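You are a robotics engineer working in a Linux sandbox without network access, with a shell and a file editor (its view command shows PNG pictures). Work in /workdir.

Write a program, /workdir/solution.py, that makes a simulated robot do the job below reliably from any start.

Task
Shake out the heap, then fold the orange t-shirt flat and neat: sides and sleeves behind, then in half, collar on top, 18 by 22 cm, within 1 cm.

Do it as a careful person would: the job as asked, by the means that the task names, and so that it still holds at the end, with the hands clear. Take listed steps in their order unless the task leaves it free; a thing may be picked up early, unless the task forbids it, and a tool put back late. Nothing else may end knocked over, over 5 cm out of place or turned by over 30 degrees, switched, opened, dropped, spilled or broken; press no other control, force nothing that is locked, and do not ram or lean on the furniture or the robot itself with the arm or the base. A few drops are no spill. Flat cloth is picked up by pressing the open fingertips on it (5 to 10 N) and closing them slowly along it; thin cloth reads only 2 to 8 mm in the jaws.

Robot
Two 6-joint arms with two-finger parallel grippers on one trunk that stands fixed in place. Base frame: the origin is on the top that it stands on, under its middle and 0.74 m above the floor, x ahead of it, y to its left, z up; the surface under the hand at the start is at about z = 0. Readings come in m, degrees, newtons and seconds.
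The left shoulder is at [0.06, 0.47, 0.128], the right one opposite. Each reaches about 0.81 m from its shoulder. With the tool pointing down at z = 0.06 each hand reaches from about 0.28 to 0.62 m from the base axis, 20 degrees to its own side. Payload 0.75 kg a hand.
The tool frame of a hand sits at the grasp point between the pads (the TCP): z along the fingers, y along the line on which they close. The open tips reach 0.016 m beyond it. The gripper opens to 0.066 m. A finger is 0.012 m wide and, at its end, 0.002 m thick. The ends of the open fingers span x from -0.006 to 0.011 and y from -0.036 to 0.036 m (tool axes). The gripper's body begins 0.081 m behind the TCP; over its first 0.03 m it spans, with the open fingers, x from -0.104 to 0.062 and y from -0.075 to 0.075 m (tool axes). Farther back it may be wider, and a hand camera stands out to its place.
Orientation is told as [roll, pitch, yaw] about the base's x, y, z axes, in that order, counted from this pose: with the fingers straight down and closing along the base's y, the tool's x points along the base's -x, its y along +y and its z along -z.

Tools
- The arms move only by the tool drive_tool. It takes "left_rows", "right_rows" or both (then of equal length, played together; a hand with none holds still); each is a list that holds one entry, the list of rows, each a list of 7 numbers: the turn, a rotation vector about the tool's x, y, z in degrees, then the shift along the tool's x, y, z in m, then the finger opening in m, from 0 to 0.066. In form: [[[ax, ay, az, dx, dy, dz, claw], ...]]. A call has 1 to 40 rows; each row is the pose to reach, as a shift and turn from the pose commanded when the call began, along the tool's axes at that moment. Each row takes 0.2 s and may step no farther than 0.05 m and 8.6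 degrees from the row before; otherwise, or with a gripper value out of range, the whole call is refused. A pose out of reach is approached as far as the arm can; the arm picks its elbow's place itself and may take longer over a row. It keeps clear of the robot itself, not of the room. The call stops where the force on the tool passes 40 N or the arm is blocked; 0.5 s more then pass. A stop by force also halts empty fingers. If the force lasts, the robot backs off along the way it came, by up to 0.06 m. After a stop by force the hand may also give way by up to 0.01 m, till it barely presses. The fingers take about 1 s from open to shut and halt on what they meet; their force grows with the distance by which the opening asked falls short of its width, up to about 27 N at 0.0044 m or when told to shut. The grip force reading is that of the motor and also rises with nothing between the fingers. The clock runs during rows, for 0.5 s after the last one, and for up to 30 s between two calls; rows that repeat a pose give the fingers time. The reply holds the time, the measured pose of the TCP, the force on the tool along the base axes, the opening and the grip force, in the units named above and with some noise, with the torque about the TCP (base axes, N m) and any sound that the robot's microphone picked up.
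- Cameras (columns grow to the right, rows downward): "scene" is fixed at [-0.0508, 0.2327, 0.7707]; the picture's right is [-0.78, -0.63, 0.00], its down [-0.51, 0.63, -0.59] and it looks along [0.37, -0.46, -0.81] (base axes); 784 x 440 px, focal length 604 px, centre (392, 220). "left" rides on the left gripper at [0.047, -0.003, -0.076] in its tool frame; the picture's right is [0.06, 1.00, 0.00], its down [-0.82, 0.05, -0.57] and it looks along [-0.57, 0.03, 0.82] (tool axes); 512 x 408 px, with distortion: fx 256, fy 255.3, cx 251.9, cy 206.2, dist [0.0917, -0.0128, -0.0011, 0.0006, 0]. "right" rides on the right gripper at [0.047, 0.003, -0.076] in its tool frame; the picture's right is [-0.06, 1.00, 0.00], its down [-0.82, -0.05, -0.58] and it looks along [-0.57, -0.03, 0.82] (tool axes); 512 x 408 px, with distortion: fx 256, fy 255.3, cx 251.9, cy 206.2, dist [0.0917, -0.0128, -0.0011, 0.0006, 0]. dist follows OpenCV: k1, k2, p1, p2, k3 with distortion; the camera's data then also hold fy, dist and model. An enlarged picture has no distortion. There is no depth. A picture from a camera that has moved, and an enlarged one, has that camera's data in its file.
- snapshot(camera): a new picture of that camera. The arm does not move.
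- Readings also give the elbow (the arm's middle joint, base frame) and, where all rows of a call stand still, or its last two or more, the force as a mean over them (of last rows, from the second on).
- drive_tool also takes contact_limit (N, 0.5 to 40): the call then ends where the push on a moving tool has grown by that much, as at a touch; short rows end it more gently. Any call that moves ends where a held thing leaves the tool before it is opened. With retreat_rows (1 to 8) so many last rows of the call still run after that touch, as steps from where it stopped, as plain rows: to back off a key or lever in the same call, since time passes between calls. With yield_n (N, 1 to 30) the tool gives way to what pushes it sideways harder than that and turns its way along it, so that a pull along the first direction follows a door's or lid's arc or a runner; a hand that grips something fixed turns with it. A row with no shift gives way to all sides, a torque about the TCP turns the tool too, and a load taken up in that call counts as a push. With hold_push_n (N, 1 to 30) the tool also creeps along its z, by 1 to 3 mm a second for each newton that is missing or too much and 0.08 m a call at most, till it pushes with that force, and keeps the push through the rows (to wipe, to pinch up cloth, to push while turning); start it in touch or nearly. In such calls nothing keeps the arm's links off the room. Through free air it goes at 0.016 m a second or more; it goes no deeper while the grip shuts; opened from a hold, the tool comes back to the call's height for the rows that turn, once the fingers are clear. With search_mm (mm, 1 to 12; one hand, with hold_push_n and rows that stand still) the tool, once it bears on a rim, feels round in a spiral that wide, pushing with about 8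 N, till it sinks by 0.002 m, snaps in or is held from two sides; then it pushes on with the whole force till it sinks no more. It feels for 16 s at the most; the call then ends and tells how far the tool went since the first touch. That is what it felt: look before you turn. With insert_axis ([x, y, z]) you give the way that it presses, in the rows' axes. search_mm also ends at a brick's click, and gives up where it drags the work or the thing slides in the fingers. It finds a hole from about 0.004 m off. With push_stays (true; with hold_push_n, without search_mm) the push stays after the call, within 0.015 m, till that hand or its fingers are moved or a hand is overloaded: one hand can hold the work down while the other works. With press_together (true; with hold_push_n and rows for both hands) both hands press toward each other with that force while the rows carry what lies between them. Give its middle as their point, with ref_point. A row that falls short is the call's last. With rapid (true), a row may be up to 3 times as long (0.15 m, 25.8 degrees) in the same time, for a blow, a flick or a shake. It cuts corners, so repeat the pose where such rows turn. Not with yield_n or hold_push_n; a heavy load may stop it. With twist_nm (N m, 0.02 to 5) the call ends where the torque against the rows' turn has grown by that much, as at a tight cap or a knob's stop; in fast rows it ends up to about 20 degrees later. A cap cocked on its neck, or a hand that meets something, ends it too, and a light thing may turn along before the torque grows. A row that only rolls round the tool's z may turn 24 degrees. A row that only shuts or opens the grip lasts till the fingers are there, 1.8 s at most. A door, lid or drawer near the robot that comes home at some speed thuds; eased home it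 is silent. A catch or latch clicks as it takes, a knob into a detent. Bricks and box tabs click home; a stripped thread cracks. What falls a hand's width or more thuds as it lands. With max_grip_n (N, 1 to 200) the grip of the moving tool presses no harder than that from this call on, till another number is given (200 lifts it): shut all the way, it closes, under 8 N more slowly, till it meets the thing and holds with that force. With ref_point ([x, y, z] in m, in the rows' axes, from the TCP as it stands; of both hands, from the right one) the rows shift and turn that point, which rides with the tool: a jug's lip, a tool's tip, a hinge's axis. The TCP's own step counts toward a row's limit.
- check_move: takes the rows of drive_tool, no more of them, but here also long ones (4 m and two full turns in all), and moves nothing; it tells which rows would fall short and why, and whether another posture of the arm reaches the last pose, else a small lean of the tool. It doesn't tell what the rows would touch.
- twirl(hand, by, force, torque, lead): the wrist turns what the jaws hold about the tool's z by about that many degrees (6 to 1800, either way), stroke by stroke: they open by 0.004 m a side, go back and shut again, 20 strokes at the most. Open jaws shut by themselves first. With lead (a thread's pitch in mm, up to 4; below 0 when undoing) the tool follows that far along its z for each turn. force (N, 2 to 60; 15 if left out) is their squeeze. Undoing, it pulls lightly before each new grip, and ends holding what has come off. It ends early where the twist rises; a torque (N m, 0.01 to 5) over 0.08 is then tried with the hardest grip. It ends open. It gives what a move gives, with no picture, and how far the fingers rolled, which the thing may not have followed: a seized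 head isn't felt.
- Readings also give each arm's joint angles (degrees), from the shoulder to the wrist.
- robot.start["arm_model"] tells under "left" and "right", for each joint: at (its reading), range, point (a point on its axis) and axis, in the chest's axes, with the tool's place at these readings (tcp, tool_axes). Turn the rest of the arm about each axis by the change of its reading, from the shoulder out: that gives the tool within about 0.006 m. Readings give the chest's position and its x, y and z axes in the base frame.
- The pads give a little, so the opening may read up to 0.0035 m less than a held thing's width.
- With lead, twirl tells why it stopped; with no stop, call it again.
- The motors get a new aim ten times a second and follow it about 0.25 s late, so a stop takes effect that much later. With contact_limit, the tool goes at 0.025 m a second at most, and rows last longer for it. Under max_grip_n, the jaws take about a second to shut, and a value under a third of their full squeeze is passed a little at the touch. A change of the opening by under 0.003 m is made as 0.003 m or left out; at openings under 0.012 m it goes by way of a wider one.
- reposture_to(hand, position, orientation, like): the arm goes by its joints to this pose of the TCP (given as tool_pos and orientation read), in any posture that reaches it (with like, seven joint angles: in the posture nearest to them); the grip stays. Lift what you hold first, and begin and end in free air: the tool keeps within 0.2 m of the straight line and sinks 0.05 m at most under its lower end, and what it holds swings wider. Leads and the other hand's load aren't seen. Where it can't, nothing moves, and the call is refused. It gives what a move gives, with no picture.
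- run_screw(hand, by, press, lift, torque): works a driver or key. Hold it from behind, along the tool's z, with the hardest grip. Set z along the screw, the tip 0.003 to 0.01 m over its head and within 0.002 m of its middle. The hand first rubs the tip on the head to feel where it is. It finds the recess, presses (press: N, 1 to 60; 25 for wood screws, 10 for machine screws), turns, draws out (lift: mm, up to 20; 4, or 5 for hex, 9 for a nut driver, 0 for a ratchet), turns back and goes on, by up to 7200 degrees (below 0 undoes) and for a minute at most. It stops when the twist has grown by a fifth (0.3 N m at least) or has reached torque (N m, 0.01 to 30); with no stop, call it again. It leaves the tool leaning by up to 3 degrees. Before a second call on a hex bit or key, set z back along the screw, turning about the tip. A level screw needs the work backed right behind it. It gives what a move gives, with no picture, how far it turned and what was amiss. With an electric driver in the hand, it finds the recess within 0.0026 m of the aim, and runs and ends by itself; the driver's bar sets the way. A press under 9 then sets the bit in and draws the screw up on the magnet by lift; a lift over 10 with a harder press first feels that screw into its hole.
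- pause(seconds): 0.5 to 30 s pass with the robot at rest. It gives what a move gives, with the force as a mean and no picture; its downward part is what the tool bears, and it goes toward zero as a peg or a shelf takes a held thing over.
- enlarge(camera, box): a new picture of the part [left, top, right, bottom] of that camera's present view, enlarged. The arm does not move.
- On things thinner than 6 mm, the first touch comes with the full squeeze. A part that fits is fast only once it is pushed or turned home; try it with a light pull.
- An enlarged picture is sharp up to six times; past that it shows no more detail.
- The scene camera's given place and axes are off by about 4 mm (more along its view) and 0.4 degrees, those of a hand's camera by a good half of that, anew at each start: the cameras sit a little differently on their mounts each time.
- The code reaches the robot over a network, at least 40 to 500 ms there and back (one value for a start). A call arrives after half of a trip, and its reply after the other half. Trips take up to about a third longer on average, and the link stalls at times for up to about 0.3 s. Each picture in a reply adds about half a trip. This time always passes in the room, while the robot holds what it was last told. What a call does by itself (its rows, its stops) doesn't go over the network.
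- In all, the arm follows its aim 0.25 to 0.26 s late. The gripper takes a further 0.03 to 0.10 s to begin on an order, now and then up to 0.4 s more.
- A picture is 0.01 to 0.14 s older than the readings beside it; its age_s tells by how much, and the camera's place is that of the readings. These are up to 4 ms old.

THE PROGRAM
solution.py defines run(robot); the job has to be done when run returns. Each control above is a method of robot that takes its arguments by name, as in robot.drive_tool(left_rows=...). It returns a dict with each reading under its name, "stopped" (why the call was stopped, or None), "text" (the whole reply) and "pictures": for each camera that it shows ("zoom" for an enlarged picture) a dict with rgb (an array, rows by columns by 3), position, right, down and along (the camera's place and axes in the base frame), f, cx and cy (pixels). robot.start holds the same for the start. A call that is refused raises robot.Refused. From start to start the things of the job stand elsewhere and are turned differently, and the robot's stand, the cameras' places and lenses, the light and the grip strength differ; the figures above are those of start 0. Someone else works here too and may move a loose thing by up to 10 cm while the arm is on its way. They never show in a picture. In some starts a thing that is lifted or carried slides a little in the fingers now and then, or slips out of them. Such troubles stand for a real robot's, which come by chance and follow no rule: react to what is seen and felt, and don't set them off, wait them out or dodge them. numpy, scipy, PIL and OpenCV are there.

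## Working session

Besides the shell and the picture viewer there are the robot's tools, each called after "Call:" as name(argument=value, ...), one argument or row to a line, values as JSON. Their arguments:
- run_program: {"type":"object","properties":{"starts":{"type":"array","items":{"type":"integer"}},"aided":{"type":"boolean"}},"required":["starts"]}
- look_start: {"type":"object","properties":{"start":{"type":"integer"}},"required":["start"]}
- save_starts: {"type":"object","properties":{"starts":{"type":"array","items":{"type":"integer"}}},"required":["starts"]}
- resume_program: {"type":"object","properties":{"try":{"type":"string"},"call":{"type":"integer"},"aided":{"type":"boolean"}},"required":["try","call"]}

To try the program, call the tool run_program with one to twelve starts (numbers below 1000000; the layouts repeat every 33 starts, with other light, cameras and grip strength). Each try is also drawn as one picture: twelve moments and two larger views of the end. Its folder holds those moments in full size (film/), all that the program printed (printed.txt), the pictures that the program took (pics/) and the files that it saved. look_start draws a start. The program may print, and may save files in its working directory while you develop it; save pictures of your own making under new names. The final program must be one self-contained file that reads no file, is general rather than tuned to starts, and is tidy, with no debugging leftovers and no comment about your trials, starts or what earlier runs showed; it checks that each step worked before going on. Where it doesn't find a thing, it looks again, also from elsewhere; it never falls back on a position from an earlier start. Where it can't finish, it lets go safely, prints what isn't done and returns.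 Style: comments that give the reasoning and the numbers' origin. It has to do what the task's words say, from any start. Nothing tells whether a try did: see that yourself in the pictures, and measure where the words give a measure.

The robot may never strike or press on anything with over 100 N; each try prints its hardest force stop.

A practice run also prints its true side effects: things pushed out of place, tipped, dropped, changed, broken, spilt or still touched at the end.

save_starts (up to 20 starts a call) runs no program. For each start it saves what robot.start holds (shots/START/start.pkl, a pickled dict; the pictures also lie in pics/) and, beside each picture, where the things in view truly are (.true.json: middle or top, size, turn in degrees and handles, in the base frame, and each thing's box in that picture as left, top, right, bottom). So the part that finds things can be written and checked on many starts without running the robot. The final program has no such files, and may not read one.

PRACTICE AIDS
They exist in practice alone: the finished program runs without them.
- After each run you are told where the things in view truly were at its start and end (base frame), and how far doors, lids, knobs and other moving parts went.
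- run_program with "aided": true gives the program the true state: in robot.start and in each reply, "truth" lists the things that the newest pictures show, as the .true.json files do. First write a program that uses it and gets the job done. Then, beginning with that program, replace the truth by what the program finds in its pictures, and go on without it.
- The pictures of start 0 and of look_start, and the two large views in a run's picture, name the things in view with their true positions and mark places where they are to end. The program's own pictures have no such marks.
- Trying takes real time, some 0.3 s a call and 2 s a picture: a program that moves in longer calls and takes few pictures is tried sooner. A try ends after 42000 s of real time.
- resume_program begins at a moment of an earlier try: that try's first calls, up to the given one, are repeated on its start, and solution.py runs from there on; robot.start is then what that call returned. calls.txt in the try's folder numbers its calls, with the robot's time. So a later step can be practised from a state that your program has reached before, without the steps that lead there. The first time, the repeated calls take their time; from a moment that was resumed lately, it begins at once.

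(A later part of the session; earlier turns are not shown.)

```bash
cd /workdir; cat src/b_cal.py src/c_move.py
```

```text
# ---------------------------------------------------------------- pictures

class Grid:
    """A map of the table top: rows run along -x, columns along -y."""

    def __init__(self, cell, x=(0.03, 0.63), y=(-0.42, 0.42)):
        self.cell, self.corner = cell, np.array([x[1], y[1]])
        self.shape = (round((x[1] - x[0]) / cell), round((y[1] - y[0]) / cell))
        self.xy = self.place(np.moveaxis(np.indices(self.shape), 0, -1))

    def place(self, index):
        return self.corner - self.cell * np.asarray(index, float)

    def index(self, xy):
        return (self.corner - np.asarray(xy, float)) / self.cell

    def at(self, image, xy):
        index = np.moveaxis(self.index(xy), -1, 0)
        return ndimage.map_coordinates(image.astype(np.float32), index.reshape(2, -1), order=1).reshape(index.shape[1:])


def disc(radius):
    size = 2 * max(1, round(radius)) + 1
    return cv2.getStructuringElement(cv2.MORPH_ELLIPSE, (size, size))


def blur(image, sigma, weight=None):
    if weight is None:
        return cv2.GaussianBlur(image.astype(np.float32), (0, 0), sigma)
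    return blur(image * weight, sigma) / (blur(weight, sigma) + 1e-6)


class View:
    """One picture, with its camera's place as read and as calibrated."""

    def __init__(self, camera, picture, q=None):
        self.camera, self.q = camera, q
        self.rgb = np.ascontiguousarray(picture["rgb"], np.uint8)
        self.focal = np.array([picture["f"], picture.get("fy", picture["f"])])
        self.centre = np.array([picture["cx"], picture["cy"]])
        self.dist = np.array(picture["dist"] if picture.get("dist") is not None else np.zeros(5), float)
        u, _, vt = np.linalg.svd(np.array([picture[k] for k in ("right", "down", "along")]).T)
        self.read = pose(picture["position"], u @ vt)
        self.true = self.read.copy()
        self.own = np.zeros(6)                  # this view's small turn and shift beyond the arm's offsets
        self.clear = np.ones(self.rgb.shape[:2], np.uint8)

    def mask_fingers(self, tool, opening=WIDE):
        """Each open finger covers a wedge from its tip down to a corner of the picture."""
        for side in (-1, 1):
            tip = self.pixel(tool[:3, :3] @ [0.008, side * (opening / 2 - 0.004), TIP + 0.003] + tool[:3, 3], self.read)
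            wedge = np.array([[0, -8], [300, 12], [300, 400], [105, 400], [-3, 30]]) * [side, 1] + tip
            cv2.fillPoly(self.clear, [np.round(wedge).astype(np.int32)], 0)

    def pixel(self, points, T=None):
        T = self.true if T is None else T
        local = (np.asarray(points, np.float32) - T[:3, 3].astype(np.float32)) @ T[:3, :3].astype(np.float32)
        depth = np.maximum(local[..., 2], 1e-3)
        x, y = np.clip(local[..., 0] / depth, -1.5, 1.5), np.clip(local[..., 1] / depth, -1.5, 1.5)
        k1, k2, p1, p2, k3 = self.dist.astype(np.float32)
        r2 = x * x + y * y
        bend = 1 + r2 * (k1 + r2 * (k2 + r2 * k3))
        bent = np.stack([x * bend + 2 * p1 * x * y + p2 * (r2 + 2 * x * x),
                         y * bend + p1 * (r2 + 2 * y * y) + 2 * p2 * x * y], -1)
        return (self.centre - 0.5 + self.focal * bent).astype(np.float32)

    def rays(self, points):
        """Directions, in the camera's axes, in which it sees these points."""
        return (points - self.true[:3, 3]) @ self.true[:3, :3]

    def on_table(self, grid, height=0.0):
        """The picture laid on the map at that height (one or one a cell), and where it is usable."""
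        uv = self.pixel(np.dstack([grid.xy, np.broadcast_to(height, grid.shape)]))
        rgb = cv2.remap(self.rgb, uv, None, cv2.INTER_LINEAR, borderMode=cv2.BORDER_REPLICATE)
        return rgb.astype(np.float32), cv2.remap(self.clear, uv, None, cv2.INTER_NEAREST) > 0


def redness(rgb):
    """log(red / blue): about 0.7 on the wood, 1.2 on the shirt and 0 on the robot."""
    return np.log((rgb[..., 0] + 3) / (rgb[..., 2] + 3))


def texture(rgb, usable, cell):
    """Detail between 1.5 and 6 mm (weave, grain, crumbs, seams) at an even contrast."""
    robot = (blur(redness(rgb), 1.0) < 0.25) & (rgb[..., 1] < 215)
    robot = cv2.morphologyEx(robot.astype(np.uint8), cv2.MORPH_OPEN, disc(0.004 / cell))
    weight = cv2.erode((usable & (robot == 0)).astype(np.uint8), disc(0.005 / cell)).astype(np.float32)
    light = np.log(rgb[..., 1] + 10)
    fine = max(0.0013, 0.8 * cell) / cell
    detail = blur(light, fine, weight) - blur(light, 4 * fine, weight)
    return weight * detail / np.sqrt(blur(detail ** 2, 5 * fine, weight) + 0.004 ** 2), weight


def orange_blob(view, grid):
    """The largest patch that is clearly redder than the wood round it, or None."""
    rgb, usable = view.on_table(grid)
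    red = blur(redness(rgb), 1.0)
    usable = usable & (red > 0.1)
    if usable.sum() * grid.cell ** 2 < 0.05:
        return None
    terms = np.dstack([np.ones(grid.shape), grid.xy, blur(np.log(rgb[..., 1] + 10), 0.03 / grid.cell, usable)])
    wood = usable
    for _ in range(4):
        over = red - terms @ np.linalg.lstsq(terms[wood], red[wood], rcond=None)[0]
        wood = usable & (over < 0.1) & (over > -0.2)
    blob = cv2.morphologyEx((usable & (over > 0.25)).astype(np.uint8), cv2.MORPH_OPEN, disc(1))
    labels, count = ndimage.label(cv2.morphologyEx(blob, cv2.MORPH_CLOSE, disc(0.02 / grid.cell)))
    if count == 0:
        return None
    blob = ndimage.binary_fill_holes(labels == 1 + np.argmax(np.bincount(labels.ravel())[1:]))
    return blob if blob.sum() * grid.cell ** 2 > 0.004 else None


# ---------------------------------------------------------------- calibration

class Calibration:
    """Finds the joints' offsets and the cameras' seats from pictures of the same table.

    The readings put a hand's camera up to 6 degrees wrong, or 5 cm on the table. A constant offset
    in each joint explains nearly all of it, and all views must agree on where the wood's grain lies.
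    Unknowns: for each hand 6 offsets and its camera's turn and shift; then the scene camera's.
    """

    FIRST = {"left": 0, "right": 12, "scene": 24}
    OWN = np.r_[np.radians([0.15] * 3), [0.0005] * 3]       # play that differs from view to view

    def __init__(self, arms):
        self.arms = arms
        # The spreads are the robot's stated errors. The joints that lift the arm can be off by
        # little, or the fingertips would be centimetres off rather than millimetres.
        hand = np.r_[np.radians([2.5, 1.0, 1.0, 5.0, 2.0, 3.0]), np.radians([0.2] * 3), [0.0016] * 3]
        scene = np.r_[np.radians([0.35] * 3), [0.004, 0.004, 0.008]]
        self.mean = np.zeros(30)
        self.information = np.diag(np.r_[hand, hand, scene] ** -2.0)

    def place(self, view, x=None):
        """Sets the view's true pose; returns how it turns and shifts with each unknown."""
        x = self.mean if x is None else x
        first, T, slope = self.FIRST[view.camera], view.read, np.zeros((6, 30))
        if view.camera != "scene":
            arm = self.arms[view.camera]
            tool, points, axes = arm.chain(view.q + x[first:first + 6])
            T = tool @ np.linalg.inv(arm.read_pose(view.q)) @ T
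            slope[:, first:first + 6] = np.vstack([axes.T, np.cross(axes, T[:3, 3] - points).T])
            first += 6
        slope[:3, first:first + 3] = slope[3:, first + 3:first + 6] = T[:3, :3]
        T = T @ pose(x[first + 3:first + 6], rotation(x[first:first + 3]))
        view.true = pose(T[:3, 3] + view.own[3:], rotation(view.own[:3]) @ T[:3, :3])
        return slope

    def adjust(self, views, matches, x):
        """Least squares, robust to wrong matches. Returns the unknowns and their information.

        A match is (view a, view b, rays in a, rays in b, height, its doubt, covariance on the map).
        """
        size = 30 + 6 * len(views)
        prior = np.zeros((size, size))
        prior[:30, :30] = self.information
        prior[30:, 30:] = np.diag(np.tile(self.OWN, len(views)) ** -2.0)
        for width in (6.0, 3.0, 2.0, 1.5, 1.5):
            slopes = np.zeros((len(views), 6, size))
            for k, view in enumerate(views):
                slopes[k, :, :30] = self.place(view, x)
                slopes[k, :, 30 + 6 * k:36 + 6 * k] = np.eye(6)
            H = prior.copy()
            g = prior @ np.concatenate([x - self.mean] + [view.own for view in views])
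            for a, b, rays_a, rays_b, height, doubt, covariance in matches:
                (spot_a, lean_a, J_a), (spot_b, lean_b, J_b) = (
                    self.footprint(views[a], rays_a, height), self.footprint(views[b], rays_b, height))
                parallax = (lean_a - lean_b) * doubt[:, None]
                W = np.linalg.inv(covariance + parallax[:, :, None] * parallax[:, None, :])
                miss, J = spot_a - spot_b, np.concatenate([J_a, -J_b], 2)
                W /= (1 + np.einsum("ni,nij,nj->n", miss, W, miss) / width ** 2)[:, None, None]
                both, JW = np.vstack([slopes[a], slopes[b]]), np.einsum("nik,nij->njk", J, W)
                H += both.T @ np.einsum("njk,njl->kl", JW, J) @ both
                g += both.T @ np.einsum("njk,nj->k", JW, miss)
            step = -np.linalg.solve(H, g)
            x = x + step[:30]
            for k, view in enumerate(views):
                view.own = view.own + step[30 + 6 * k:36 + 6 * k]
        for view in views:
            self.place(view, x)
        return x, np.linalg.inv(np.linalg.inv(H)[:30, :30])

    @staticmethod
    def footprint(view, rays, height):
        """Where rays meet a height, their lean, and how that spot moves with the camera."""
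        rays = rays @ view.true[:3, :3].T
        arm = rays * ((height - view.true[2, 3]) / rays[:, 2])[:, None]
        lean = rays[:, :2] / rays[:, 2:]
        flatten = np.concatenate([np.broadcast_to(np.eye(2), (len(rays), 2, 2)), -lean[:, :, None]], 2)
        return view.true[:2, 3] + arm[:, :2], lean, np.concatenate([np.cross(arm[:, None], flatten), flatten], 2)

    def blob_matches(self, views):
        """The heap's middle as one rough point that all views share, about 4 cm up."""
        grid, rays = Grid(0.004, (-0.02, 0.62)), {}
        for k, view in enumerate(views):
            blob = orange_blob(view, grid)
            if blob is not None and view.on_table(grid)[1][ndimage.binary_dilation(blob, iterations=2)].mean() > 0.97:
                rays[k] = view.rays(np.r_[grid.xy[blob].mean(0), 0.0][None])
        doubt = np.eye(2)[None] * 0.012 ** 2 * max(1, len(rays) / 2)
        return [(a, b, rays[a], rays[b], np.array([0.04]), np.array([0.01]), doubt) for a in rays for b in rays if a < b]

    def patch_matches(self, views, cell, search, cloth):
        """Matches patches of grain or weave between all pairs of views; cloth tells where that lies."""
        grid = Grid(cell, (0.04, 0.58))
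        maps = [texture(*view.on_table(grid), cell) for view in views]
        half, span = 11, round(search / cell)
        full = [cv2.blur(weight, (2 * half + 1,) * 2) for _, weight in maps]
        rim = half + span
        spots = np.mgrid[rim:grid.shape[0] - rim:2 * half, rim:grid.shape[1] - rim:2 * half].reshape(2, -1).T
        matches = []
        for a in range(len(views)):
            for b in range(a + 1, len(views)):
                found = []
                for r, c in spots[(full[a][tuple(spots.T)] > 0.95) & (full[b][tuple(spots.T)] > 0.8)]:
                    score = cv2.matchTemplate(maps[b][0][r - rim:r + rim + 1, c - rim:c + rim + 1],
                                              maps[a][0][r - half:r + half + 1, c - half:c + half + 1],
                                              cv2.TM_CCORR_NORMED)
                    peak = sharp_peak(score)
                    if peak is not None:
                        found.append((r, c, *(peak[0] - span), *peak[1].ravel()))
                if found:
                    found = np.array(found)
                    here, there = grid.place(found[:, :2]), grid.place(found[:, :2] + found[:, 2:4])
                    on_cloth = cloth(here) | cloth(there)
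                    matches.append((a, b, views[a].rays(np.c_[here, np.zeros(len(here))]),
                                    views[b].rays(np.c_[there, np.zeros(len(here))]),
                                    np.where(on_cloth, 0.008, 0.0), np.where(on_cloth, 0.03, 0.0003),
                                    found[:, 4:].reshape(-1, 2, 2) * cell ** 2 * len(views) / 2))
        return matches

    def update(self, views, first):
        """Registers the views of one look and keeps what they tell. Returns the number of matches."""
        x = self.mean
        for view in views:
            self.place(view)
        rough = self.blob_matches(views) if first else []
        if rough:
            x, _ = self.adjust(views, rough, x)
        levels = [(0.003, 0.036), (0.003, 0.018), (0.002, 0.010)] if first else []
        for cell, search in levels + [(0.0015, 0.006)]:
            grid = Grid(0.004)
            blobs = [blob for blob in (orange_blob(view, grid) for view in views) if blob is not None]
            near = cv2.dilate((sum(blobs, np.zeros(grid.shape)) >= 2).astype(np.uint8), disc(4))
            matches = self.patch_matches(views, cell, search, lambda xy: grid.at(near, xy) > 0.5)
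            x, information = self.adjust(views, matches + (rough if search > 0.015 else []), x)
        self.mean, self.information = x, information
        for side, arm in self.arms.items():
            arm.offset = x[self.FIRST[side]:self.FIRST[side] + 6].copy()
        return sum(len(match[2]) for match in matches)


def sharp_peak(score):
    """The best match to a fraction of a cell, with its covariance; grain fixes one direction only."""
    r, c = np.unravel_index(np.argmax(score), score.shape)
    if not (0 < r < len(score) - 1 and 0 < c < score.shape[1] - 1 and 0.45 < score[r, c] < 0.999):
        return None
    s = score[r - 1:r + 2, c - 1:c + 2].astype(float)
    mixed = (s[0, 2] + s[2, 0] - s[0, 0] - s[2, 2]) / 4
    a, d = 2 * s[1, 1] - s[0, 1] - s[2, 1] + 0.002, 2 * s[1, 1] - s[1, 0] - s[1, 2] + 0.002
    if a * d - mixed ** 2 < 1e-5:
        return None
    spread = np.array([[d, -mixed], [-mixed, a]]) / (a * d - mixed ** 2)
    shift = np.clip(spread @ [s[2, 1] - s[0, 1], s[1, 2] - s[1, 0]] / 2, -1, 1)
    return shift + [r, c], spread * 0.06 * (1.1 - s[1, 1]) + 0.02 * np.eye(2)


# ---------------------------------------------------------------- moving

class OutOfReach(Exception):
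    """A planned path has a pose that an arm cannot take; nothing has moved."""


class Hands:
    """Both arms. Takes true poses, and keeps the joint angles last commanded, as rows start there."""

    def __init__(self, robot):
        self.robot, self.state = robot, robot.start
        self.arms = {side: Arm(robot.start, side) for side in SIDES}
        self.aim = {side: self.joints(side) for side in SIDES}
        self.opening = {side: WIDE for side in SIDES}

    def joints(self, side):
        return np.radians(self.state[f"{side}_joint angles"])[JOINTS]

    def read(self, side):
        return pose(self.state[f"{side}_tool_pos"], attitude(*self.state[f"{side}_orientation"]))

    def where(self, side):
        arm, q = self.arms[side], self.joints(side)
        return arm.true_pose(q) @ np.linalg.inv(arm.read_pose(q)) @ self.read(side)

    def aimed(self, side):
        return self.arms[side].true_pose(self.aim[side])

    def holds(self, side):
        """Shut on nothing, the jaws read 0; a pinch of the shirt reads 2 mm or more."""
        return self.opening[side] == 0 and self.state[f"{side}_width"] > 0.0008

    def drive(self, paths, **options):
        """Plays lists of (joint angles, opening). Returns False if they were cut short."""
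        for first in range(0, len(next(iter(paths.values()))), 40):
            rows = {}
            for side, path in paths.items():
                arm, path = self.arms[side], path[first:first + 40]
                back = np.linalg.inv(arm.read_pose(self.aim[side]))
                steps = [(back @ arm.read_pose(q), opening) for q, opening in path]
                rows[f"{side}_rows"] = [[[*np.degrees(rotation_vector(T[:3, :3])).tolist(), *T[:3, 3].tolist(), float(opening)]
                                         for T, opening in steps]]
                self.aim[side], self.opening[side] = path[-1]
            self.state = self.robot.drive_tool(**rows, **options)
            if self.state["stopped"] or "as far as the arm can" in self.state["text"]:
                self.aim.update({side: self.joints(side) for side in paths})
                return False
        return True

    def lines(self, routes, pace=0.04, turn=8.0, start=None):
        """Rows along straight legs; routes has for each hand as many (pose, opening) as there are legs."""
        paths = {side: [] for side in routes}
        q = dict(start or self.aim)
        for leg in zip(*routes.values()):
            legs = {side: (self.arms[side].true_pose(q[side]), *end) for side, end in zip(routes, leg)}
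            count = max(int(np.ceil(max(np.divide(gap(A, B), (pace, turn))) - 1e-2)) for A, B, _ in legs.values())
            for side, (A, B, opening) in legs.items():
                for k in range(max(count, 1)):
                    q[side] = self.arms[side].solve(between(A, B, (k + 1) / max(count, 1)), q[side])
                    if q[side] is None:
                        raise OutOfReach(side)
                    paths[side].append((q[side], opening))
        return paths

    def follow(self, routes, pace=0.04, turn=8.0, **options):
        return self.drive(self.lines(routes, pace, turn), **options)

    def travel(self, goals, opening=WIDE, true=True):
        """Through free air by the joints, which stay in range all the way; a last row lets them settle."""
        ends = {side: self.arms[side].reach(goal, true) for side, goal in goals.items()}
        if any(q is None for q in ends.values()):
            raise OutOfReach()
        for count in range(1, 120):
            paths = {side: np.linspace(self.aim[side], q, count + 1) for side, q in ends.items()}
            poses = [[self.arms[side].read_pose(q) for q in path] for side, path in paths.items()]
            if all(np.less(gap(A, B), (0.048, 8.3)).all() for path in poses for A, B in zip(path, path[1:])):
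                break
        return self.drive({side: [(q, opening) for q in (*path[1:], path[-1])] for side, path in paths.items()})

    def place(self, side, position, orientation):
        """Goes to a pose as read, whatever was commanded before."""
        q = self.arms[side].reach(pose(position, attitude(*orientation)), true=False)
        self.state = self.robot.reposture_to(hand=side, position=list(position), orientation=list(orientation),
                                             like=np.insert(np.degrees(q), 2, 0.0).tolist())
        self.aim[side] = self.joints(side) if self.state["stopped"] else q

    def view(self, camera):
        picture = self.robot.snapshot(camera=camera)["pictures"][camera]
        if camera == "scene":
            return View(camera, picture)
        view = View(camera, picture, self.joints(camera))
        view.mask_fingers(self.read(camera), self.state[f"{camera}_width"])
        return view


def across(v):
    """The level direction a quarter turn to the left of v."""
    return np.array([-v[1], v[0]])


def grip(xy, height, facing, lean=(0.0, 0.0)):
    """The tool's pose with the middle of its fingertips at that place and height.

    The camera looks toward facing, and the jaws close across that. The fingers point down, then
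    lean toward the direction of lean by its length in degrees.
    """
    y = np.r_[across(unit(facing)), 0.0]
    R = rotation(np.radians([lean[1], -lean[0], 0.0])) @ np.array([np.cross(y, -UP), y, -UP]).T
    return pose(np.r_[xy, height] - TIP * R[:, 2], R)


def tips(T):
    return T[:3, 3] + TIP * T[:3, 2]


def shifted(T, by):
    return pose(T[:3, 3] + by, T[:3, :3])
```

```bash
cd /workdir; cat src/d_see.py src/e_eyes.py dev/harness.py dev/x2.py dev/lib.py dev/mk.sh dev/mont.py dev/zoom.py
```

```text
# ---------------------------------------------------------------- seeing the shirt

MAP = Grid(0.002, (0.03, 0.60), (-0.402, 0.402))
CLOTH = 0.004                             # the height of the shirt's edge over the table


def grown(mask, metres):
    return cv2.dilate(mask.astype(np.uint8), disc(metres / MAP.cell)) > 0


def shrunk(mask, metres):
    return ~grown(~mask, metres)


def largest(mask):
    labels, count = ndimage.label(mask)
    return labels == 1 + np.argmax(np.bincount(labels.ravel())[1:]) if count else mask


def wood_levels(red, light, free):
    """The wood's redness and brightness, carried on smoothly under the shirt; None without wood."""
    red, light, free = red[1::3, 1::3], light[1::3, 1::3], free[1::3, 1::3]
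    x, y = np.moveaxis(MAP.xy[1::3, 1::3] - [0.3, 0.0], -1, 0)
    terms = np.dstack([np.ones(x.shape), x, y, x * x, x * y, y * y])
    if free.sum() < 150:
        return None

    def smooth(values, wood):
        fit = terms @ np.linalg.solve(terms[wood].T @ terms[wood] + np.diag([0, 0.1, 0.1, 0.02, 0.02, 0.02]),
                                      terms[wood].T @ values[wood])
        return fit, fit + blur((values - fit) * wood, 4) / (blur(wood, 4) + 0.02)

    # The shirt only adds redness, so the palest cells are wood.
    wood = free & (red < np.percentile(red[free], 20) + 0.2)
    for _ in range(4):
        over = red - smooth(red, wood)[0]
        wood = free & (over < 0.13) & (over > -0.35)
        if wood.sum() < 50:
            return None
    return [cv2.resize(smooth(values, wood)[1], MAP.shape[::-1]) for values in (red, light)]


def shirt_score(view, near, height=CLOTH):
    """For each cell 0 on wood, about 1 on the shirt and nan where hidden; and where it is white."""
    rgb, clear = view.on_table(MAP, height)
    red, light = blur(redness(rgb), 0.6), blur(np.log(rgb[..., 1] + 10), 0.6)
    grey = grown(shrunk(red < 0.2, 0.004), 0.010)
    levels = wood_levels(red, light, clear & ~grey & ~near)
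    if levels is None:
        return np.full(MAP.shape, np.nan, np.float32), np.zeros(MAP.shape, bool)
    # The shirt is 0.42 redder than the wood, less where glare pales both. Where its red is at the
    # picture's ceiling it pales to the wood's colour, but then it is much the brighter.
    score = (red - levels[0]) / np.clip(0.7 * levels[0], 0.25, 0.42)
    blown = near & (rgb[..., 0] > 0.95 * np.percentile(view.rgb[..., 0], 99.7))
    score = np.where(blown, np.maximum(score, 0) + np.maximum(light - levels[1] - 0.02, 0) / 0.16, score)
    white = clear & (red < np.minimum(0.3, levels[0] - 0.15)) & (light > levels[1] - 0.05)
    return np.where(clear & ~grey, score, np.nan).astype(np.float32), white


class Sight:
    """The shirt's footprint from several views.

    A single view smears what is high over the table behind it, so a cell counts as shirt only if
    two views in three show it so. Each round keeps the last one's shirt out of the wood's model.
    """

    def __init__(self, views):
        near = np.zeros(MAP.shape, bool)
        for _ in range(3):
            scores, white = map(np.array, zip(*(shirt_score(view, near) for view in views)))
            seen = np.isfinite(scores).sum(0)
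            ranked = np.sort(np.nan_to_num(scores, nan=9.0), 0)
            self.score = np.where(seen >= 2, np.take_along_axis(ranked, seen[None] // 3, 0)[0], 0.0)
            cloth = largest(grown(shrunk(self.score > 0.5, 0.004), 0.004))
            self.white = grown(shrunk(white.sum(0) >= np.maximum(2, seen), 0.004), 0.004)
            self.white &= shrunk(grown(cloth, 0.05), 0.045)
            self.mask = ndimage.binary_fill_holes(cloth | (grown(self.white, 0.012) & shrunk(grown(cloth, 0.05), 0.05)))
            likely = (np.nan_to_num(scores) > 0.6).sum(0) >= np.maximum(2, seen / 3)
            near = grown(largest(grown(shrunk(likely, 0.004), 0.004) | self.mask), 0.014)
        self.area = self.mask.sum() * MAP.cell ** 2


class Eyes:
    """Surveys of the table with both hands' cameras and the scene camera."""

    # Places and orientations of the left hand, mirrored for the right: as high as the wrist's range
    # allows, and such that the fingers hide another part of the table each time.
    STANDS = [((0.20, 0.30, 0.355), (0, 6, -70)), ((0.20, 0.14, 0.38), (-20, 12, 0)),
              ((0.33, 0.13, 0.31), (-15, 10, 0)), ((0.42, 0.17, 0.27), (0, 0, -115))]

    def __init__(self, hands):
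        self.hands, self.calibration, self.calibrated = hands, Calibration(hands.arms), False

    def stand(self, number, side):
        position, orientation = self.STANDS[number]
        return np.multiply(position, (1, SIGN[side], 1)), np.multiply(orientation, (SIGN[side], 1, SIGN[side]))

    def go(self, number):
        goals = {side: self.stand(number, side) for side in SIDES}
        self.hands.travel({side: pose(p, attitude(*o)) for side, (p, o) in goals.items()}, true=False)

    def look(self):
        views = []
        for number in range(len(self.STANDS)):
            self.go(number)
            views += [self.hands.view(camera) for camera in SIDES + ("scene",) * (number == 0)]
        self.matches = self.calibration.update(views, not self.calibrated)
        self.calibrated, self.views = True, views
        return Sight(views)
# development only: logging proxy, state for resuming, pictures
import os, re, time, pickle, warnings, traceback
warnings.simplefilter('ignore')
np.set_printoptions(precision=3,suppress=True,linewidth=220)
START=int(re.search(r'start(\d+)',os.getcwd()).group(1)) if re.search(r'start(\d+)',os.getcwd()) else -1
def log(*a):
    with open('log.txt','a') as f: print(*a,file=f)
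class Proxy:
    def __init__(s,robot):
        s._r=robot; s.start=robot.start; s.Refused=robot.Refused; s.n=0; s.hands=None; s.eyes=None; s.truth=robot.start.get('truth'); s.T0=time.time(); s.arm_start=robot.start
    def __getattr__(s,name):
        f=getattr(s._r,name)
        def call(**kw):
            t0=time.time(); r=f(**kw); s.n+=1
            if r.get('truth'): s.truth=r['truth']
            if 'left_tool_pos' in r:
                h=s.hands; opts={k:v for k,v in kw.items() if not k.endswith('_rows')}
                n=max([len(v[0]) for k,v in kw.items() if k.endswith('_rows')]+[0])
                log(f"#{s.n} {name} rows={n} {opts if name=='drive_tool' else ''} t={r['time']} real={time.time()-t0:.0f}/{time.time()-s.T0:.0f} stopped={r['stopped']}", *[l[:150] for l in r['text'].split('\n') if 'reach' in l or 'sound' in l][:2])
                if h is not None:
                    old=h.state; h.state=r
                    for side in SIDES:
                        if name!='drive_tool' or side+'_rows' in kw:
                            log(f"    {side[0]} tips {tips(h.where(side))*1000} off {((tips(h.where(side))-tips(h.aimed(side)))*1000).round(1)} F {r[side+'_force']} w {r[side+'_width']} {r[side+'_finger_force']} lag {np.degrees(h.aim[side]-h.joints(side)).round(1)}")
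                    h.state=old
                    with open('moves.pkl','ab') as g: pickle.dump((s.n,kw,{k:v for k,v in r.items() if k!='pictures'},dict(h.aim)),g)
                    if s.eyes is not None:
                        os.makedirs('state',exist_ok=True); c=s.eyes.calibration
                        pickle.dump(dict(start={k:v for k,v in s.arm_start.items() if k!='pictures'},state={k:v for k,v in r.items() if k!='pictures'},aim=h.aim,opening=h.opening,mean=c.mean,information=c.information,calibrated=s.eyes.calibrated),open(f'state/{s.n}.pkl','wb'))
            return r
        return call
def setup(robot,resume=None):
    P=Proxy(robot)
    if 'arm_model' not in robot.start:
        st=pickle.load(open(f'/workdir/runs/{resume[0]}/state/{resume[1]}.pkl','rb')); P.start=P.arm_start=st['start']; P.n=resume[1]
    hands=Hands(P); eyes=Eyes(hands); P.hands=hands; P.eyes=eyes
    if 'arm_model' not in robot.start:
        hands.state,hands.aim,hands.opening=st['state'],st['aim'],st['opening']
        c=eyes.calibration; c.mean,c.information,eyes.calibrated=st['mean'],st['information'],st['calibrated']
        for side,arm in hands.arms.items(): arm.offset=c.mean[c.FIRST[side]:c.FIRST[side]+6].copy()
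    return P,hands,eyes
def fused(views,grid=None,height=None):
    grid=grid or MAP
    st=np.array([np.where(u[...,None],r*(150/np.median(v.rgb[::4,::4,1])),np.nan) for v in views for r,u in [v.on_table(grid,CLOTH if height is None else height)]])
    st[np.broadcast_to((redness(st)<0.12)[...,None]&(st[...,1:2]<150),st.shape)]=np.nan
    return np.clip(np.nan_to_num(np.nanmedian(st,0))*0.9,0,255).astype(np.uint8)
def keep(P,eyes,sight,tag,marks=()):
    name=f'look{P.n:03d}_{tag}'
    pickle.dump(dict(views=[dict(v.__dict__,rgb=cv2.imencode('.png',v.rgb)[1],clear=cv2.imencode('.png',v.clear)[1]) for v in eyes.views],truth=P.truth),open(name+'.pkl','wb'))
    im=fused(eyes.views).copy()
    c,_=cv2.findContours(sight.mask.astype(np.uint8),cv2.RETR_EXTERNAL,cv2.CHAIN_APPROX_NONE)
    for k in c: im[k[::3,0,1],k[::3,0,0]]=(0,0,255)
    for x in (0.1,0.2,0.3,0.4,0.5):
        for y in (-0.3,-0.2,-0.1,0,0.1,0.2,0.3):
            r,cc=MAP.index((x,y)).round().astype(int); im[r,cc-1:cc+2]=im[r-1:r+2,cc]=(0,90,0)
    for m in marks: cv2.circle(im,tuple(MAP.index(m[:2]).round().astype(int)[::-1].tolist()),3,(0,255,0),1)
    if P.truth:
        t=P.truth[0]
        for m in list(t['own_corners'])+[t['neck']]: cv2.circle(im,tuple(MAP.index(m[:2]).round().astype(int)[::-1].tolist()),2,(255,0,255),-1)
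        log('   truth',{k:t[k] for k in t if k not in('name','box')})
    cv2.putText(im,f"{START} {name} {'open' if P.truth and P.truth[0].get('lies_open') else ''}",(3,12),0,0.45,(0,0,0))
    cv2.imwrite(name+'.png',im[:,:,::-1]); log(f'   {name} area {sight.area:.4f} matches {eyes.matches} offsets',*[np.degrees(a.offset).round(1) for a in eyes.hands.arms.values()])
def load_look(path):
    d=pickle.load(open(path,'rb')); vs=[]
    for e in d['views']:
        v=View.__new__(View); v.__dict__=dict(e,rgb=cv2.imdecode(e['rgb'],-1),clear=cv2.imdecode(e['clear'],-1)); vs.append(v)
    return vs,d['truth']

def outline(mask):
    c=max(cv2.findContours(mask.astype(np.uint8),cv2.RETR_EXTERNAL,cv2.CHAIN_APPROX_NONE)[0],key=len)
    return MAP.place(c[:,0,::-1])
def heap_ends(sight):
    o=outline(sight.mask); d=np.linalg.norm(o[:,None]-o[None],axis=2); i,j=np.unravel_index(d.argmax(),d.shape)
    if o[i,1]<o[j,1]: i,j=j,i
    axis=unit(o[i]-o[j]); cells=MAP.xy[sight.mask]; out={}
    for side,k,s in(('left',i,1),('right',j,-1)):
        part=cells[((o[k]-cells)@axis*s<0.03)&(np.linalg.norm(cells-o[k],axis=1)<0.05)]
        out[side]=(part.mean(0),-s*axis)
    return out
class Frame:
    # u from the hem toward the collar, v to the robot's left
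    def __init__(s,sight,reach=0.17):
        o=outline(sight.mask); c={k:o[np.argmax(o@[1,SIGN[k]*0.5])] for k in SIDES}
        s.v=unit(c['left']-c['right']); s.u=across(s.v); s.o=(c['left']+c['right'])/2
        for _ in range(3):
            u,v=s.uv(o).T; sl=[];ic=[]
            for k in(1,-1):
                m=(u>0.035)&(u<reach)&(v*k>0); a,b=np.polyfit(u[m],v[m],1); sl.append(a); ic.append(b)
            s.half=(ic[0]-ic[1]+(sl[0]-sl[1])*0.1)/2
            hem=np.median(u[(u<0.04)&(abs(v)<s.half-0.03)])
            s.o=s.xy(hem,np.mean(ic)); s.u=unit(s.u+np.mean(sl)*s.v); s.v=-across(s.u)
        s.out=s.uv(o); s.length=s.out[:,0].max(); s.cells=s.uv(MAP.xy[sight.mask])
    def uv(s,p): return np.stack([(p-s.o)@s.u,(p-s.o)@s.v],-1)
    def xy(s,u,v): return s.o+u*s.u+v*s.v
    def edge(s,u,k):
        m=abs(s.out[:,0]-u)<0.003
        return (s.out[m,1]*k).max() if m.any() else np.nan
    def top(s,v): return s.out[abs(s.out[:,1]-v)<0.004,0].max()
OPT={}
def pinch(hands,goals,opening,z,above=0.10):
    low={s:shifted(T,UP*(z+0.008*abs(T[2,0]))) for s,T in goals.items()}
    hands.travel({s:shifted(T,UP*above) for s,T in goals.items()},opening)
    hands.follow({s:[(shifted(T,UP*0.02),opening),(T,opening)] for s,T in low.items()},0.025)
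    hands.follow({s:[(T,0.0)] for s,T in low.items()},**OPT)
def both(x,half,z,lean,fwd=0,w=0.0,y=0.0):
    return {s:(grip((x,y+SIGN[s]*half),z,(0,-SIGN[s]),(fwd,-SIGN[s]*lean)),w) for s in SIDES}
def route(*pts): return {s:[p[s] for p in pts] for s in pts[0]}
def here(hands,by=(0,0,0),w=None,sides=SIDES): return {s:(shifted(hands.aimed(s),by),hands.opening[s] if w is None else w) for s in sides}
def arc(a,b,height,z0,z1,n=6):
    t=np.linspace(0,np.pi,n+1)[1:]
    return [(a+(b-a)*(1-np.cos(k))/2,z0+(z1-z0)*k/np.pi+height*np.sin(k),k/np.pi) for k in t]
def release(hands,sides,w=0.03):
    hands.follow(route(here(hands,w=w,sides=sides),here(hands,(0,0,0.09),w,sides)),0.03)
def stage1(P,hands,eyes):
    for s in SIDES: hands.place(s,*eyes.stand(0,s))
    sight=eyes.look(); ends=heap_ends(sight); keep(P,eyes,sight,'heap',[e[0] for e in ends.values()])
    pinch(hands,{s:grip(p,0,f,15*f) for s,(p,f) in ends.items()},0.045,-0.001,0.13)
    hands.follow(route(here(hands,(0,0,0.10)),both(0.30,0.17,0.30,30),both(0.32,0.23,0.45,50)),0.045)
    hands.follow(route(*[both(x,0.23,z,50) for x,z in [(0.38,0.41),(0.28,0.46)]*2+[(0.34,0.44)]]),0.15,25,rapid=True)
    hands.follow(route(both(0.52,0.235,0.31,30,10),both(0.44,0.235,0.19,20),both(0.24,0.235,0.025,15)),0.035)
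    release(hands,SIDES,0.045)
def unflop(P,hands,eyes,V):
    sight=eyes.look(); F=Frame(sight); fold=np.median([F.top(v) for v in np.linspace(-0.1,0.1,9)]); pts={}
    for s in SIDES:
        k=SIGN[s]; us=np.arange(0.14,fold,0.002); c=us[np.nanargmax([F.edge(u,k)>F.half+0.012 for u in us])]
        model=2*F.top(k*V['v'])-0.41+0.47*(V['v']-0.06)
        log('corner',s,c,'fold',fold,'half',F.half,'edge by corner',c-0.47*(F.half+0.012-V['v']),'by model',model)
        pts[s]=(model+V['in'],k*V['v'])
    keep(P,eyes,sight,'flop',[F.xy(*p) for p in pts.values()])
    f={s:-SIGN[s]*F.v for s in SIDES}
    pinch(hands,{s:grip(F.xy(*pts[s]),0,f[s],15*f[s]) for s in SIDES},V['open'],V['z'])
    if V['hang']:
        hands.follow(route(here(hands,(-0.02,0,0.06)),both(0.30,V['v'],0.25,30),both(0.40,V['v'],0.44,45,20)),0.045)
        hands.view('scene')
        hands.follow(route(both(0.51,V['v'],0.40,35,40),both(0.40,V['v'],0.27,25,10),both(0.13,V['v'],0.015,15,10)),0.035)
    else:
        hands.follow({s:[(grip(p,z,f[s],15*f[s]-20*t*F.u),0.0) for p,z,t in arc(F.xy(*pts[s]),F.xy(2*fold-pts[s][0]+0.02,pts[s][1]),0.075,0.01,0.015)] for s in SIDES},0.025)
    release(hands,SIDES)
def carry(hands,s,a,b,f,lean,roll,opening,z,height):
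    pinch(hands,{s:grip(a,0,f,lean)},opening,z)
    for r in (roll,roll*0.6,roll*0.3,0):
        try: path=hands.lines({s:[(grip(p,h,f,lean+r*t*unit(a-b)),0.0) for p,h,t in arc(a,b,height,0.01,0.014)]},0.025)
        except OutOfReach: continue
        log('roll',r); hands.drive(path); break
    release(hands,(s,))
def sides(P,hands,eyes,V):
    sight=eyes.look(); F=Frame(sight); keep(P,eyes,sight,'flat'); log('flat half',F.half,'length',F.length)
    if F.length<0.38: return None
    line=0.094
    for s in SIDES:
        k=SIGN[s]; other=SIDES[s=='left']; eyes.go(0)
        d=np.array([-0.3,k*0.95]); reach=F.cells@d; sl=F.cells[:,0]>0.2; tip=reach[sl].max(); part=F.cells[sl&(reach>tip-0.02)].mean(0)
        f=-F.u; log('sleeve',s,part)
        carry(hands,s,F.xy(*part),F.xy(part[0],2*k*line-part[1]),f,5*f,V['roll'],0.035,-0.001,0.7*(k*part[1]-line))
        if V['peek']: keep(P,eyes,eyes.look(),'sleeve')
        u=V['u']; v=F.half-0.008
        carry(hands,s,F.xy(u,k*v),F.xy(u,k*(2*line-v)),f,25*f,V['roll'],0.035,-0.001,0.8*(v-line))
        sight=eyes.look(); keep(P,eyes,sight,'side')
    return sight
def half(P,hands,eyes,sight):
    F=Frame(sight,0.33); log('strip half',F.half,'length',F.length)
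    f={s:-SIGN[s]*F.v for s in SIDES}; v=max(F.half-0.02,0.072); pts={s:(F.top(SIGN[s]*v)-0.014,SIGN[s]*v) for s in SIDES}
    pinch(hands,{s:grip(F.xy(*pts[s]),0,f[s],25*f[s]) for s in SIDES},0.04,0.0)
    hands.follow({s:[(grip(p,z,f[s],25*f[s]),0.0) for p,z,t in arc(F.xy(*pts[s]),F.xy(F.length-pts[s][0]+0.01,pts[s][1]),0.13,0.012,0.025,8)] for s in SIDES},0.035)
    release(hands,SIDES)
    sight=eyes.look(); keep(P,eyes,sight,'end'); log('rect',np.array(cv2.minAreaRect(MAP.xy[sight.mask].astype(np.float32))[1]))
def run(robot):
    P,hands,eyes=setup(robot); n=START%12
    V=dict(v=(0.125,0.11)[n%2],open=0.035,z=(0.002,0.005)[n//2%2],hang=n>=8,roll=(40,0)[n%3==2],u=(0.03,0.08)[n//2%2],peek=n%4==0); V['in']=(0.010,0.022,0.012)[n//4]
    if n%2: OPT['max_grip_n']=25
    log(V,OPT)
    stage1(P,hands,eyes); unflop(P,hands,eyes,V); sight=sides(P,hands,eyes,V)
    if sight: half(P,hands,eyes,sight)
import glob, sys, pickle, time
sys.path.insert(0,'/workdir/dev')
for _f in sorted(glob.glob('/workdir/src/*.py')): exec(compile(open(_f).read(),_f,'exec'))
from vis import grid as tile
np.set_printoptions(precision=3,suppress=True,linewidth=190)
def mkview(d):
    h=d['cam']
    if h=='scene': return View(h,d['pic'])
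    v=View(h,d['pic'],np.radians(d['read'][h+'_joint angles'])[JOINTS]); v.mask_fingers(pose(d['read'][h+'_tool_pos'],attitude(*d['read'][h+'_orientation']))); return v
def u8(a): return np.clip(a,0,255).astype(np.uint8)
def cm(v,lo,hi): return cv2.applyColorMap(u8((np.nan_to_num(v,nan=lo)-lo)/(hi-lo)*255),cv2.COLORMAP_TURBO)[:,:,::-1].copy()
exec(open('/workdir/dev/harness.py').read())
#!/bin/bash
# usage: mk.sh experiment.py  -> solution.py = src + harness + experiment
cd /workdir; (echo "import os; os.environ['OPENBLAS_NUM_THREADS']='1'"; cat src/*.py dev/harness.py "$@") > solution.py; python3 -c "import solution"
import sys
from PIL import Image, ImageDraw
def mont(files, out='/tmp/m.png', cols=3, w=640):
    ims=[]
    for f in files:
        im=Image.open(f).convert('RGB'); s=w/im.size[0]
        im=im.resize((w,int(im.size[1]*s)),Image.LANCZOS)
        d=ImageDraw.Draw(im); t='/'.join(f.split('/')[-3:]); d.rectangle([0,0,6*len(t)+4,12],fill=(0,0,0)); d.text((2,0),t,fill=(255,255,0)); ims.append(im)
    rows=[ims[i:i+cols] for i in range(0,len(ims),cols)]
    H=sum(max(i.size[1] for i in r) for r in rows)
    m=Image.new('RGB',(w*min(cols,len(ims)),H)); y=0
    for r in rows:
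        for k,i in enumerate(r): m.paste(i,(k*w,y))
        y+=max(i.size[1] for i in r)
    m.save(out)
if __name__=='__main__':
    mont(sys.argv[3:],cols=int(sys.argv[1]),w=int(sys.argv[2]))
import sys,warnings; sys.path.insert(0,'/workdir/dev')
from lib import *
# zoom.py x0 x1 y0 y1 height cols viewindex|f files...
x0,x1,y0,y1,h=map(float,sys.argv[1:6]); cols=int(sys.argv[6]); g=Grid(max((y1-y0)*cols/1600,0.0005),(x0,x1),(y0,y1)); ims=[]
for f in sys.argv[8:]:
    vs,t=load_look(f)
    for k in sys.argv[7].split(','):
        if k=='f': im=fused(vs,g,h)
        else:
            rgb,u=vs[int(k)].on_table(g,h); im=u8(rgb*u[...,None])
        L=im[...,1].astype(np.float32); im=u8(im*0.9+(1.2*(L-blur(L,0.012/g.cell)))[...,None])
        if t:
            for m in list(t[0]['own_corners'])+[t[0]['neck']]: cv2.circle(im,tuple(g.index(m[:2]).round().astype(int)[::-1].tolist()),3,(255,0,255),-1)
        for x in np.arange(0,0.6,0.05):
            for y in np.arange(-0.35,0.36,0.05): cv2.circle(im,tuple(g.index((x,y)).round().astype(int)[::-1].tolist()),1,(0,90,0),-1)
        cv2.putText(im,f.replace('runs/','')[:-4],(3,12),0,0.45,(0,0,0)); ims.append(im)
tile(ims,cols)
```

```bash
cd /workdir; ls runs/012_start5 runs/012_start1; python3 dev/mont.py 4 400 runs/012_start{5,1,6}/look*_{flop,flat,side}.png
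```

```text
runs/012_start1:
calls.txt
film
film.png
log.txt
look015_heap.pkl
look015_heap.png
look035_flop.pkl
look035_flop.png
look053_flat.pkl
look053_flat.png
look077_side.pkl
look077_side.png
moves.pkl
pics
printed.txt
solution.py
state

runs/012_start5:
calls.txt
film
film.png
log.txt
look015_heap.pkl
look015_heap.png
look035_flop.pkl
look035_flop.png
look053_flat.pkl
look053_flat.png
look077_side.pkl
look077_side.png
look101_side.pkl
look101_side.png
look119_end.pkl
look119_end.png
moves.pkl
pics
printed.txt
solution.py
state
```

View /tmp/m.png

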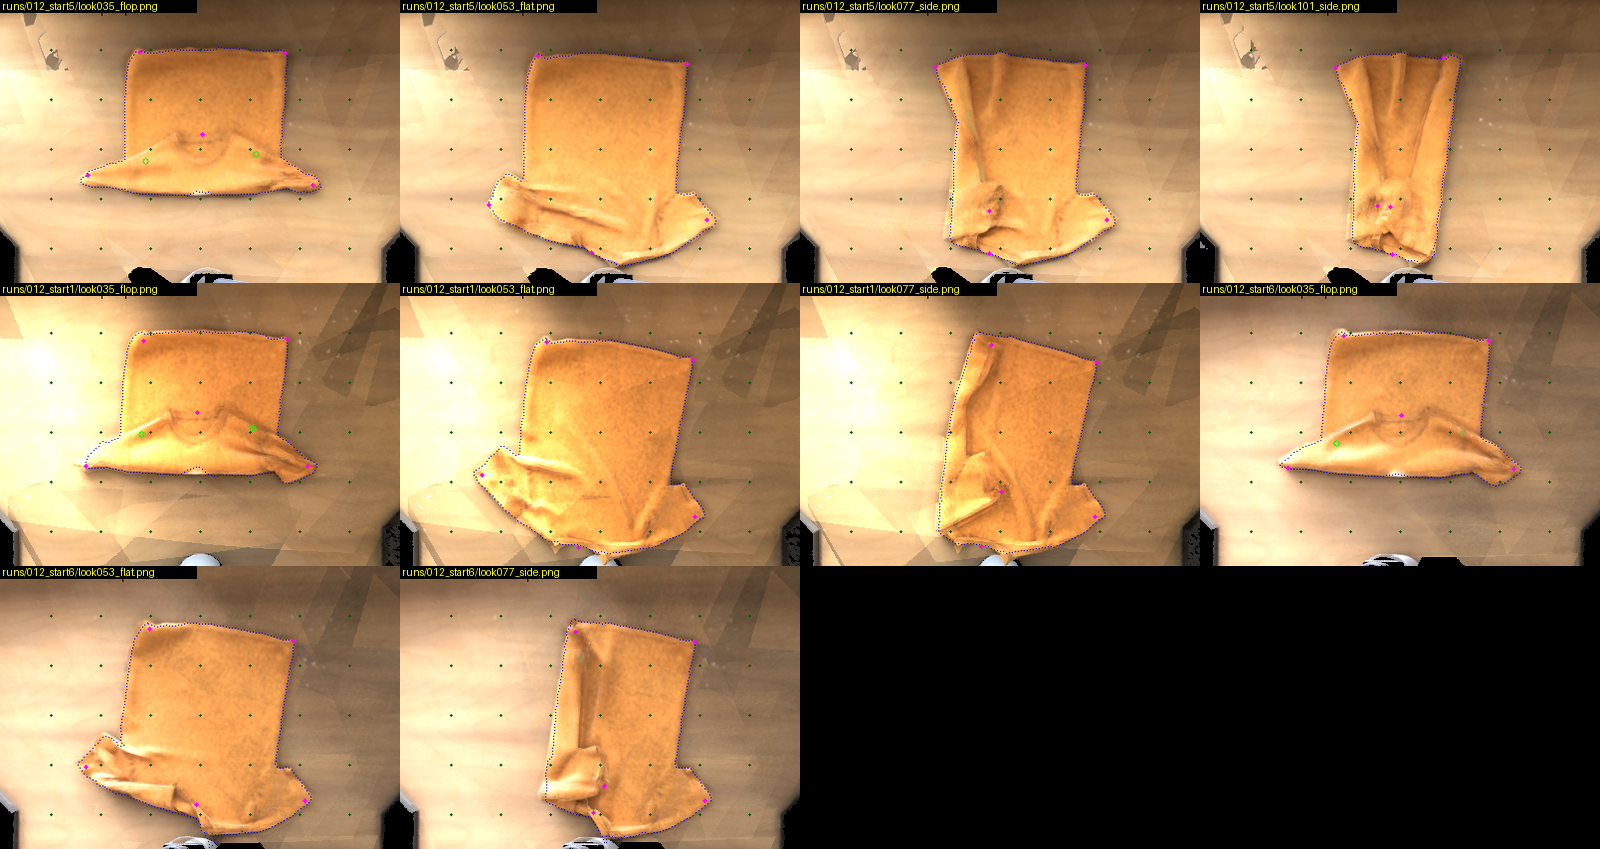

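```bash
cd /workdir; grep -h "truth" runs/012_start5/log.txt | cut -c1-600; cat shots/0/*scene.true.json shots/0/pics/*scene.true.json 2>/dev/null | head -60; ls runs/*/look*.pkl | wc -l; python3 dev/mont.py 4 400 runs/012_start{0,2,3,4,7,8,9,10}/look*_flat.png runs/011_start2/look*flop.png runs/012_start{2,3,4}/look*flop.png
```

```text
   truth {'centre': [0.22, 0.104, 0.032], 'corners': [[0.224, -0.024, 0.008], [0.298, 0.028, 0.002], [0.187, 0.221, 0.004], [0.143, 0.186, 0.004]], 'top_z': 0.111, 'own_corners': [[0.144, 0.127, 0.001], [0.215, 0.109, 0.001], [0.232, -0.006, 0.001], [0.195, 0.195, 0.001]], 'lies_open': 0.2, 'neck': [0.291, 0.054, 0.005]}
   truth {'centre': [0.313, -0.006, 0.007], 'corners': [[0.224, -0.24, 0.009], [0.493, -0.171, 0.01], [0.501, 0.13, 0.006], [0.232, 0.242, 0.013]], 'top_z': 0.032, 'own_corners': [[0.495, 0.122, 0.002], [0.493, -0.171, 0.01], [0.229, -0.226, 0.016], [0.248, 0.227, 0.002]], 'lies_open': 0.67, 'neck': [0.329, -0.004, 0.006]}
   truth {'centre': [0.263, -0.001, 0.005], 'corners': [[0.472, -0.173, 0.01], [0.49, 0.13, 0.016], [0.169, 0.215, 0.019], [0.144, -0.218, 0.005]], 'top_z': 0.029, 'own_corners': [[0.488, 0.126, 0.006], [0.472, -0.173, 0.01], [0.158, -0.213, 0.011], [0.187, 0.224, 0.011]], 'lies_open': 0.89, 'neck': [0.092, 0.017, 0.013]}
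   truth {'centre': [0.261, -0.023, 0.007], 'corners': [[0.155, -0.231, 0.019], [0.47, -0.171, 0.01], [0.465, 0.13, 0.002], [0.114, 0.101, 0.01]], 'top_z': 0.04, 'own_corners': [[0.465, 0.13, 0.002], [0.47, -0.171, 0.01], [0.158, -0.213, 0.011], [0.176, 0.022, 0.029]], 'lies_open': 0.74, 'neck': [0.09, 0.021, 0.006]}
   truth {'centre': [0.266, 0.005, 0.009], 'corners': [[0.476, -0.12, 0.008], [0.47, 0.124, 0.006], [0.115, 0.098, 0.017], [0.079, -0.062, 0.017]], 'top_z': 0.037, 'own_corners': [[0.464, 0.13, 0.002], [0.484, -0.087, 0.012], [0.185, 0.047, 0.018], [0.184, 0.02, 0.019]], 'lies_open': 0.52, 'neck': [0.089, 0.016, 0.003]}
   truth {'centre': [0.356, 0.019, 0.018], 'corners': [[0.46, -0.13, 0.013], [0.471, 0.135, 0.005], [0.296, 0.113, 0.013], [0.258, -0.066, 0.014]], 'top_z': 0.062, 'own_corners': [[0.465, 0.142, 0.003], [0.47, -0.102, 0.019], [0.374, 0.024, 0.007], [0.364, -0.001, 0.018]], 'lies_open': 0.32, 'neck': [0.354, 0.081, 0.049]}
{"time_s": 0.0, "things": [{"name": "orange t-shirt", "centre": [0.208, -0.078, 0.032], "corners": [[0.246, -0.199, 0.008], [0.303, -0.129, 0.002], [0.144, 0.026, 0.004], [0.111, -0.02, 0.004]], "top_z": 0.111, "own_corners": [[0.128, -0.077, 0.001], [0.201, -0.074, 0.001], [0.249, -0.18, 0.001], [0.159, 0.003, 0.001]], "lies_open": 0.21, "neck": [0.29, -0.107, 0.005], "box": [321, 234, 440, 392]}]}60Traceback (most recent call last):
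  File "/workdir/dev/mont.py", line 17, in <module>
    mont(sys.argv[3:],cols=int(sys.argv[1]),w=int(sys.argv[2]))
    ~~~~^^^^^^^^^^^^^^^^^^^^^^^^^^^^^^^^^^^^^^^^^^^^^^^^^^^^^^^
  File "/workdir/dev/mont.py", line 6, in mont
    im=Image.open(f).convert('RGB'); s=w/im.size[0]
       ~~~~~~~~~~^^^
    fp = builtins.open(filename, "rb")
FileNotFoundError: [Errno 2] No such file or directory: 'runs/012_start10/look*_flat.png'
```

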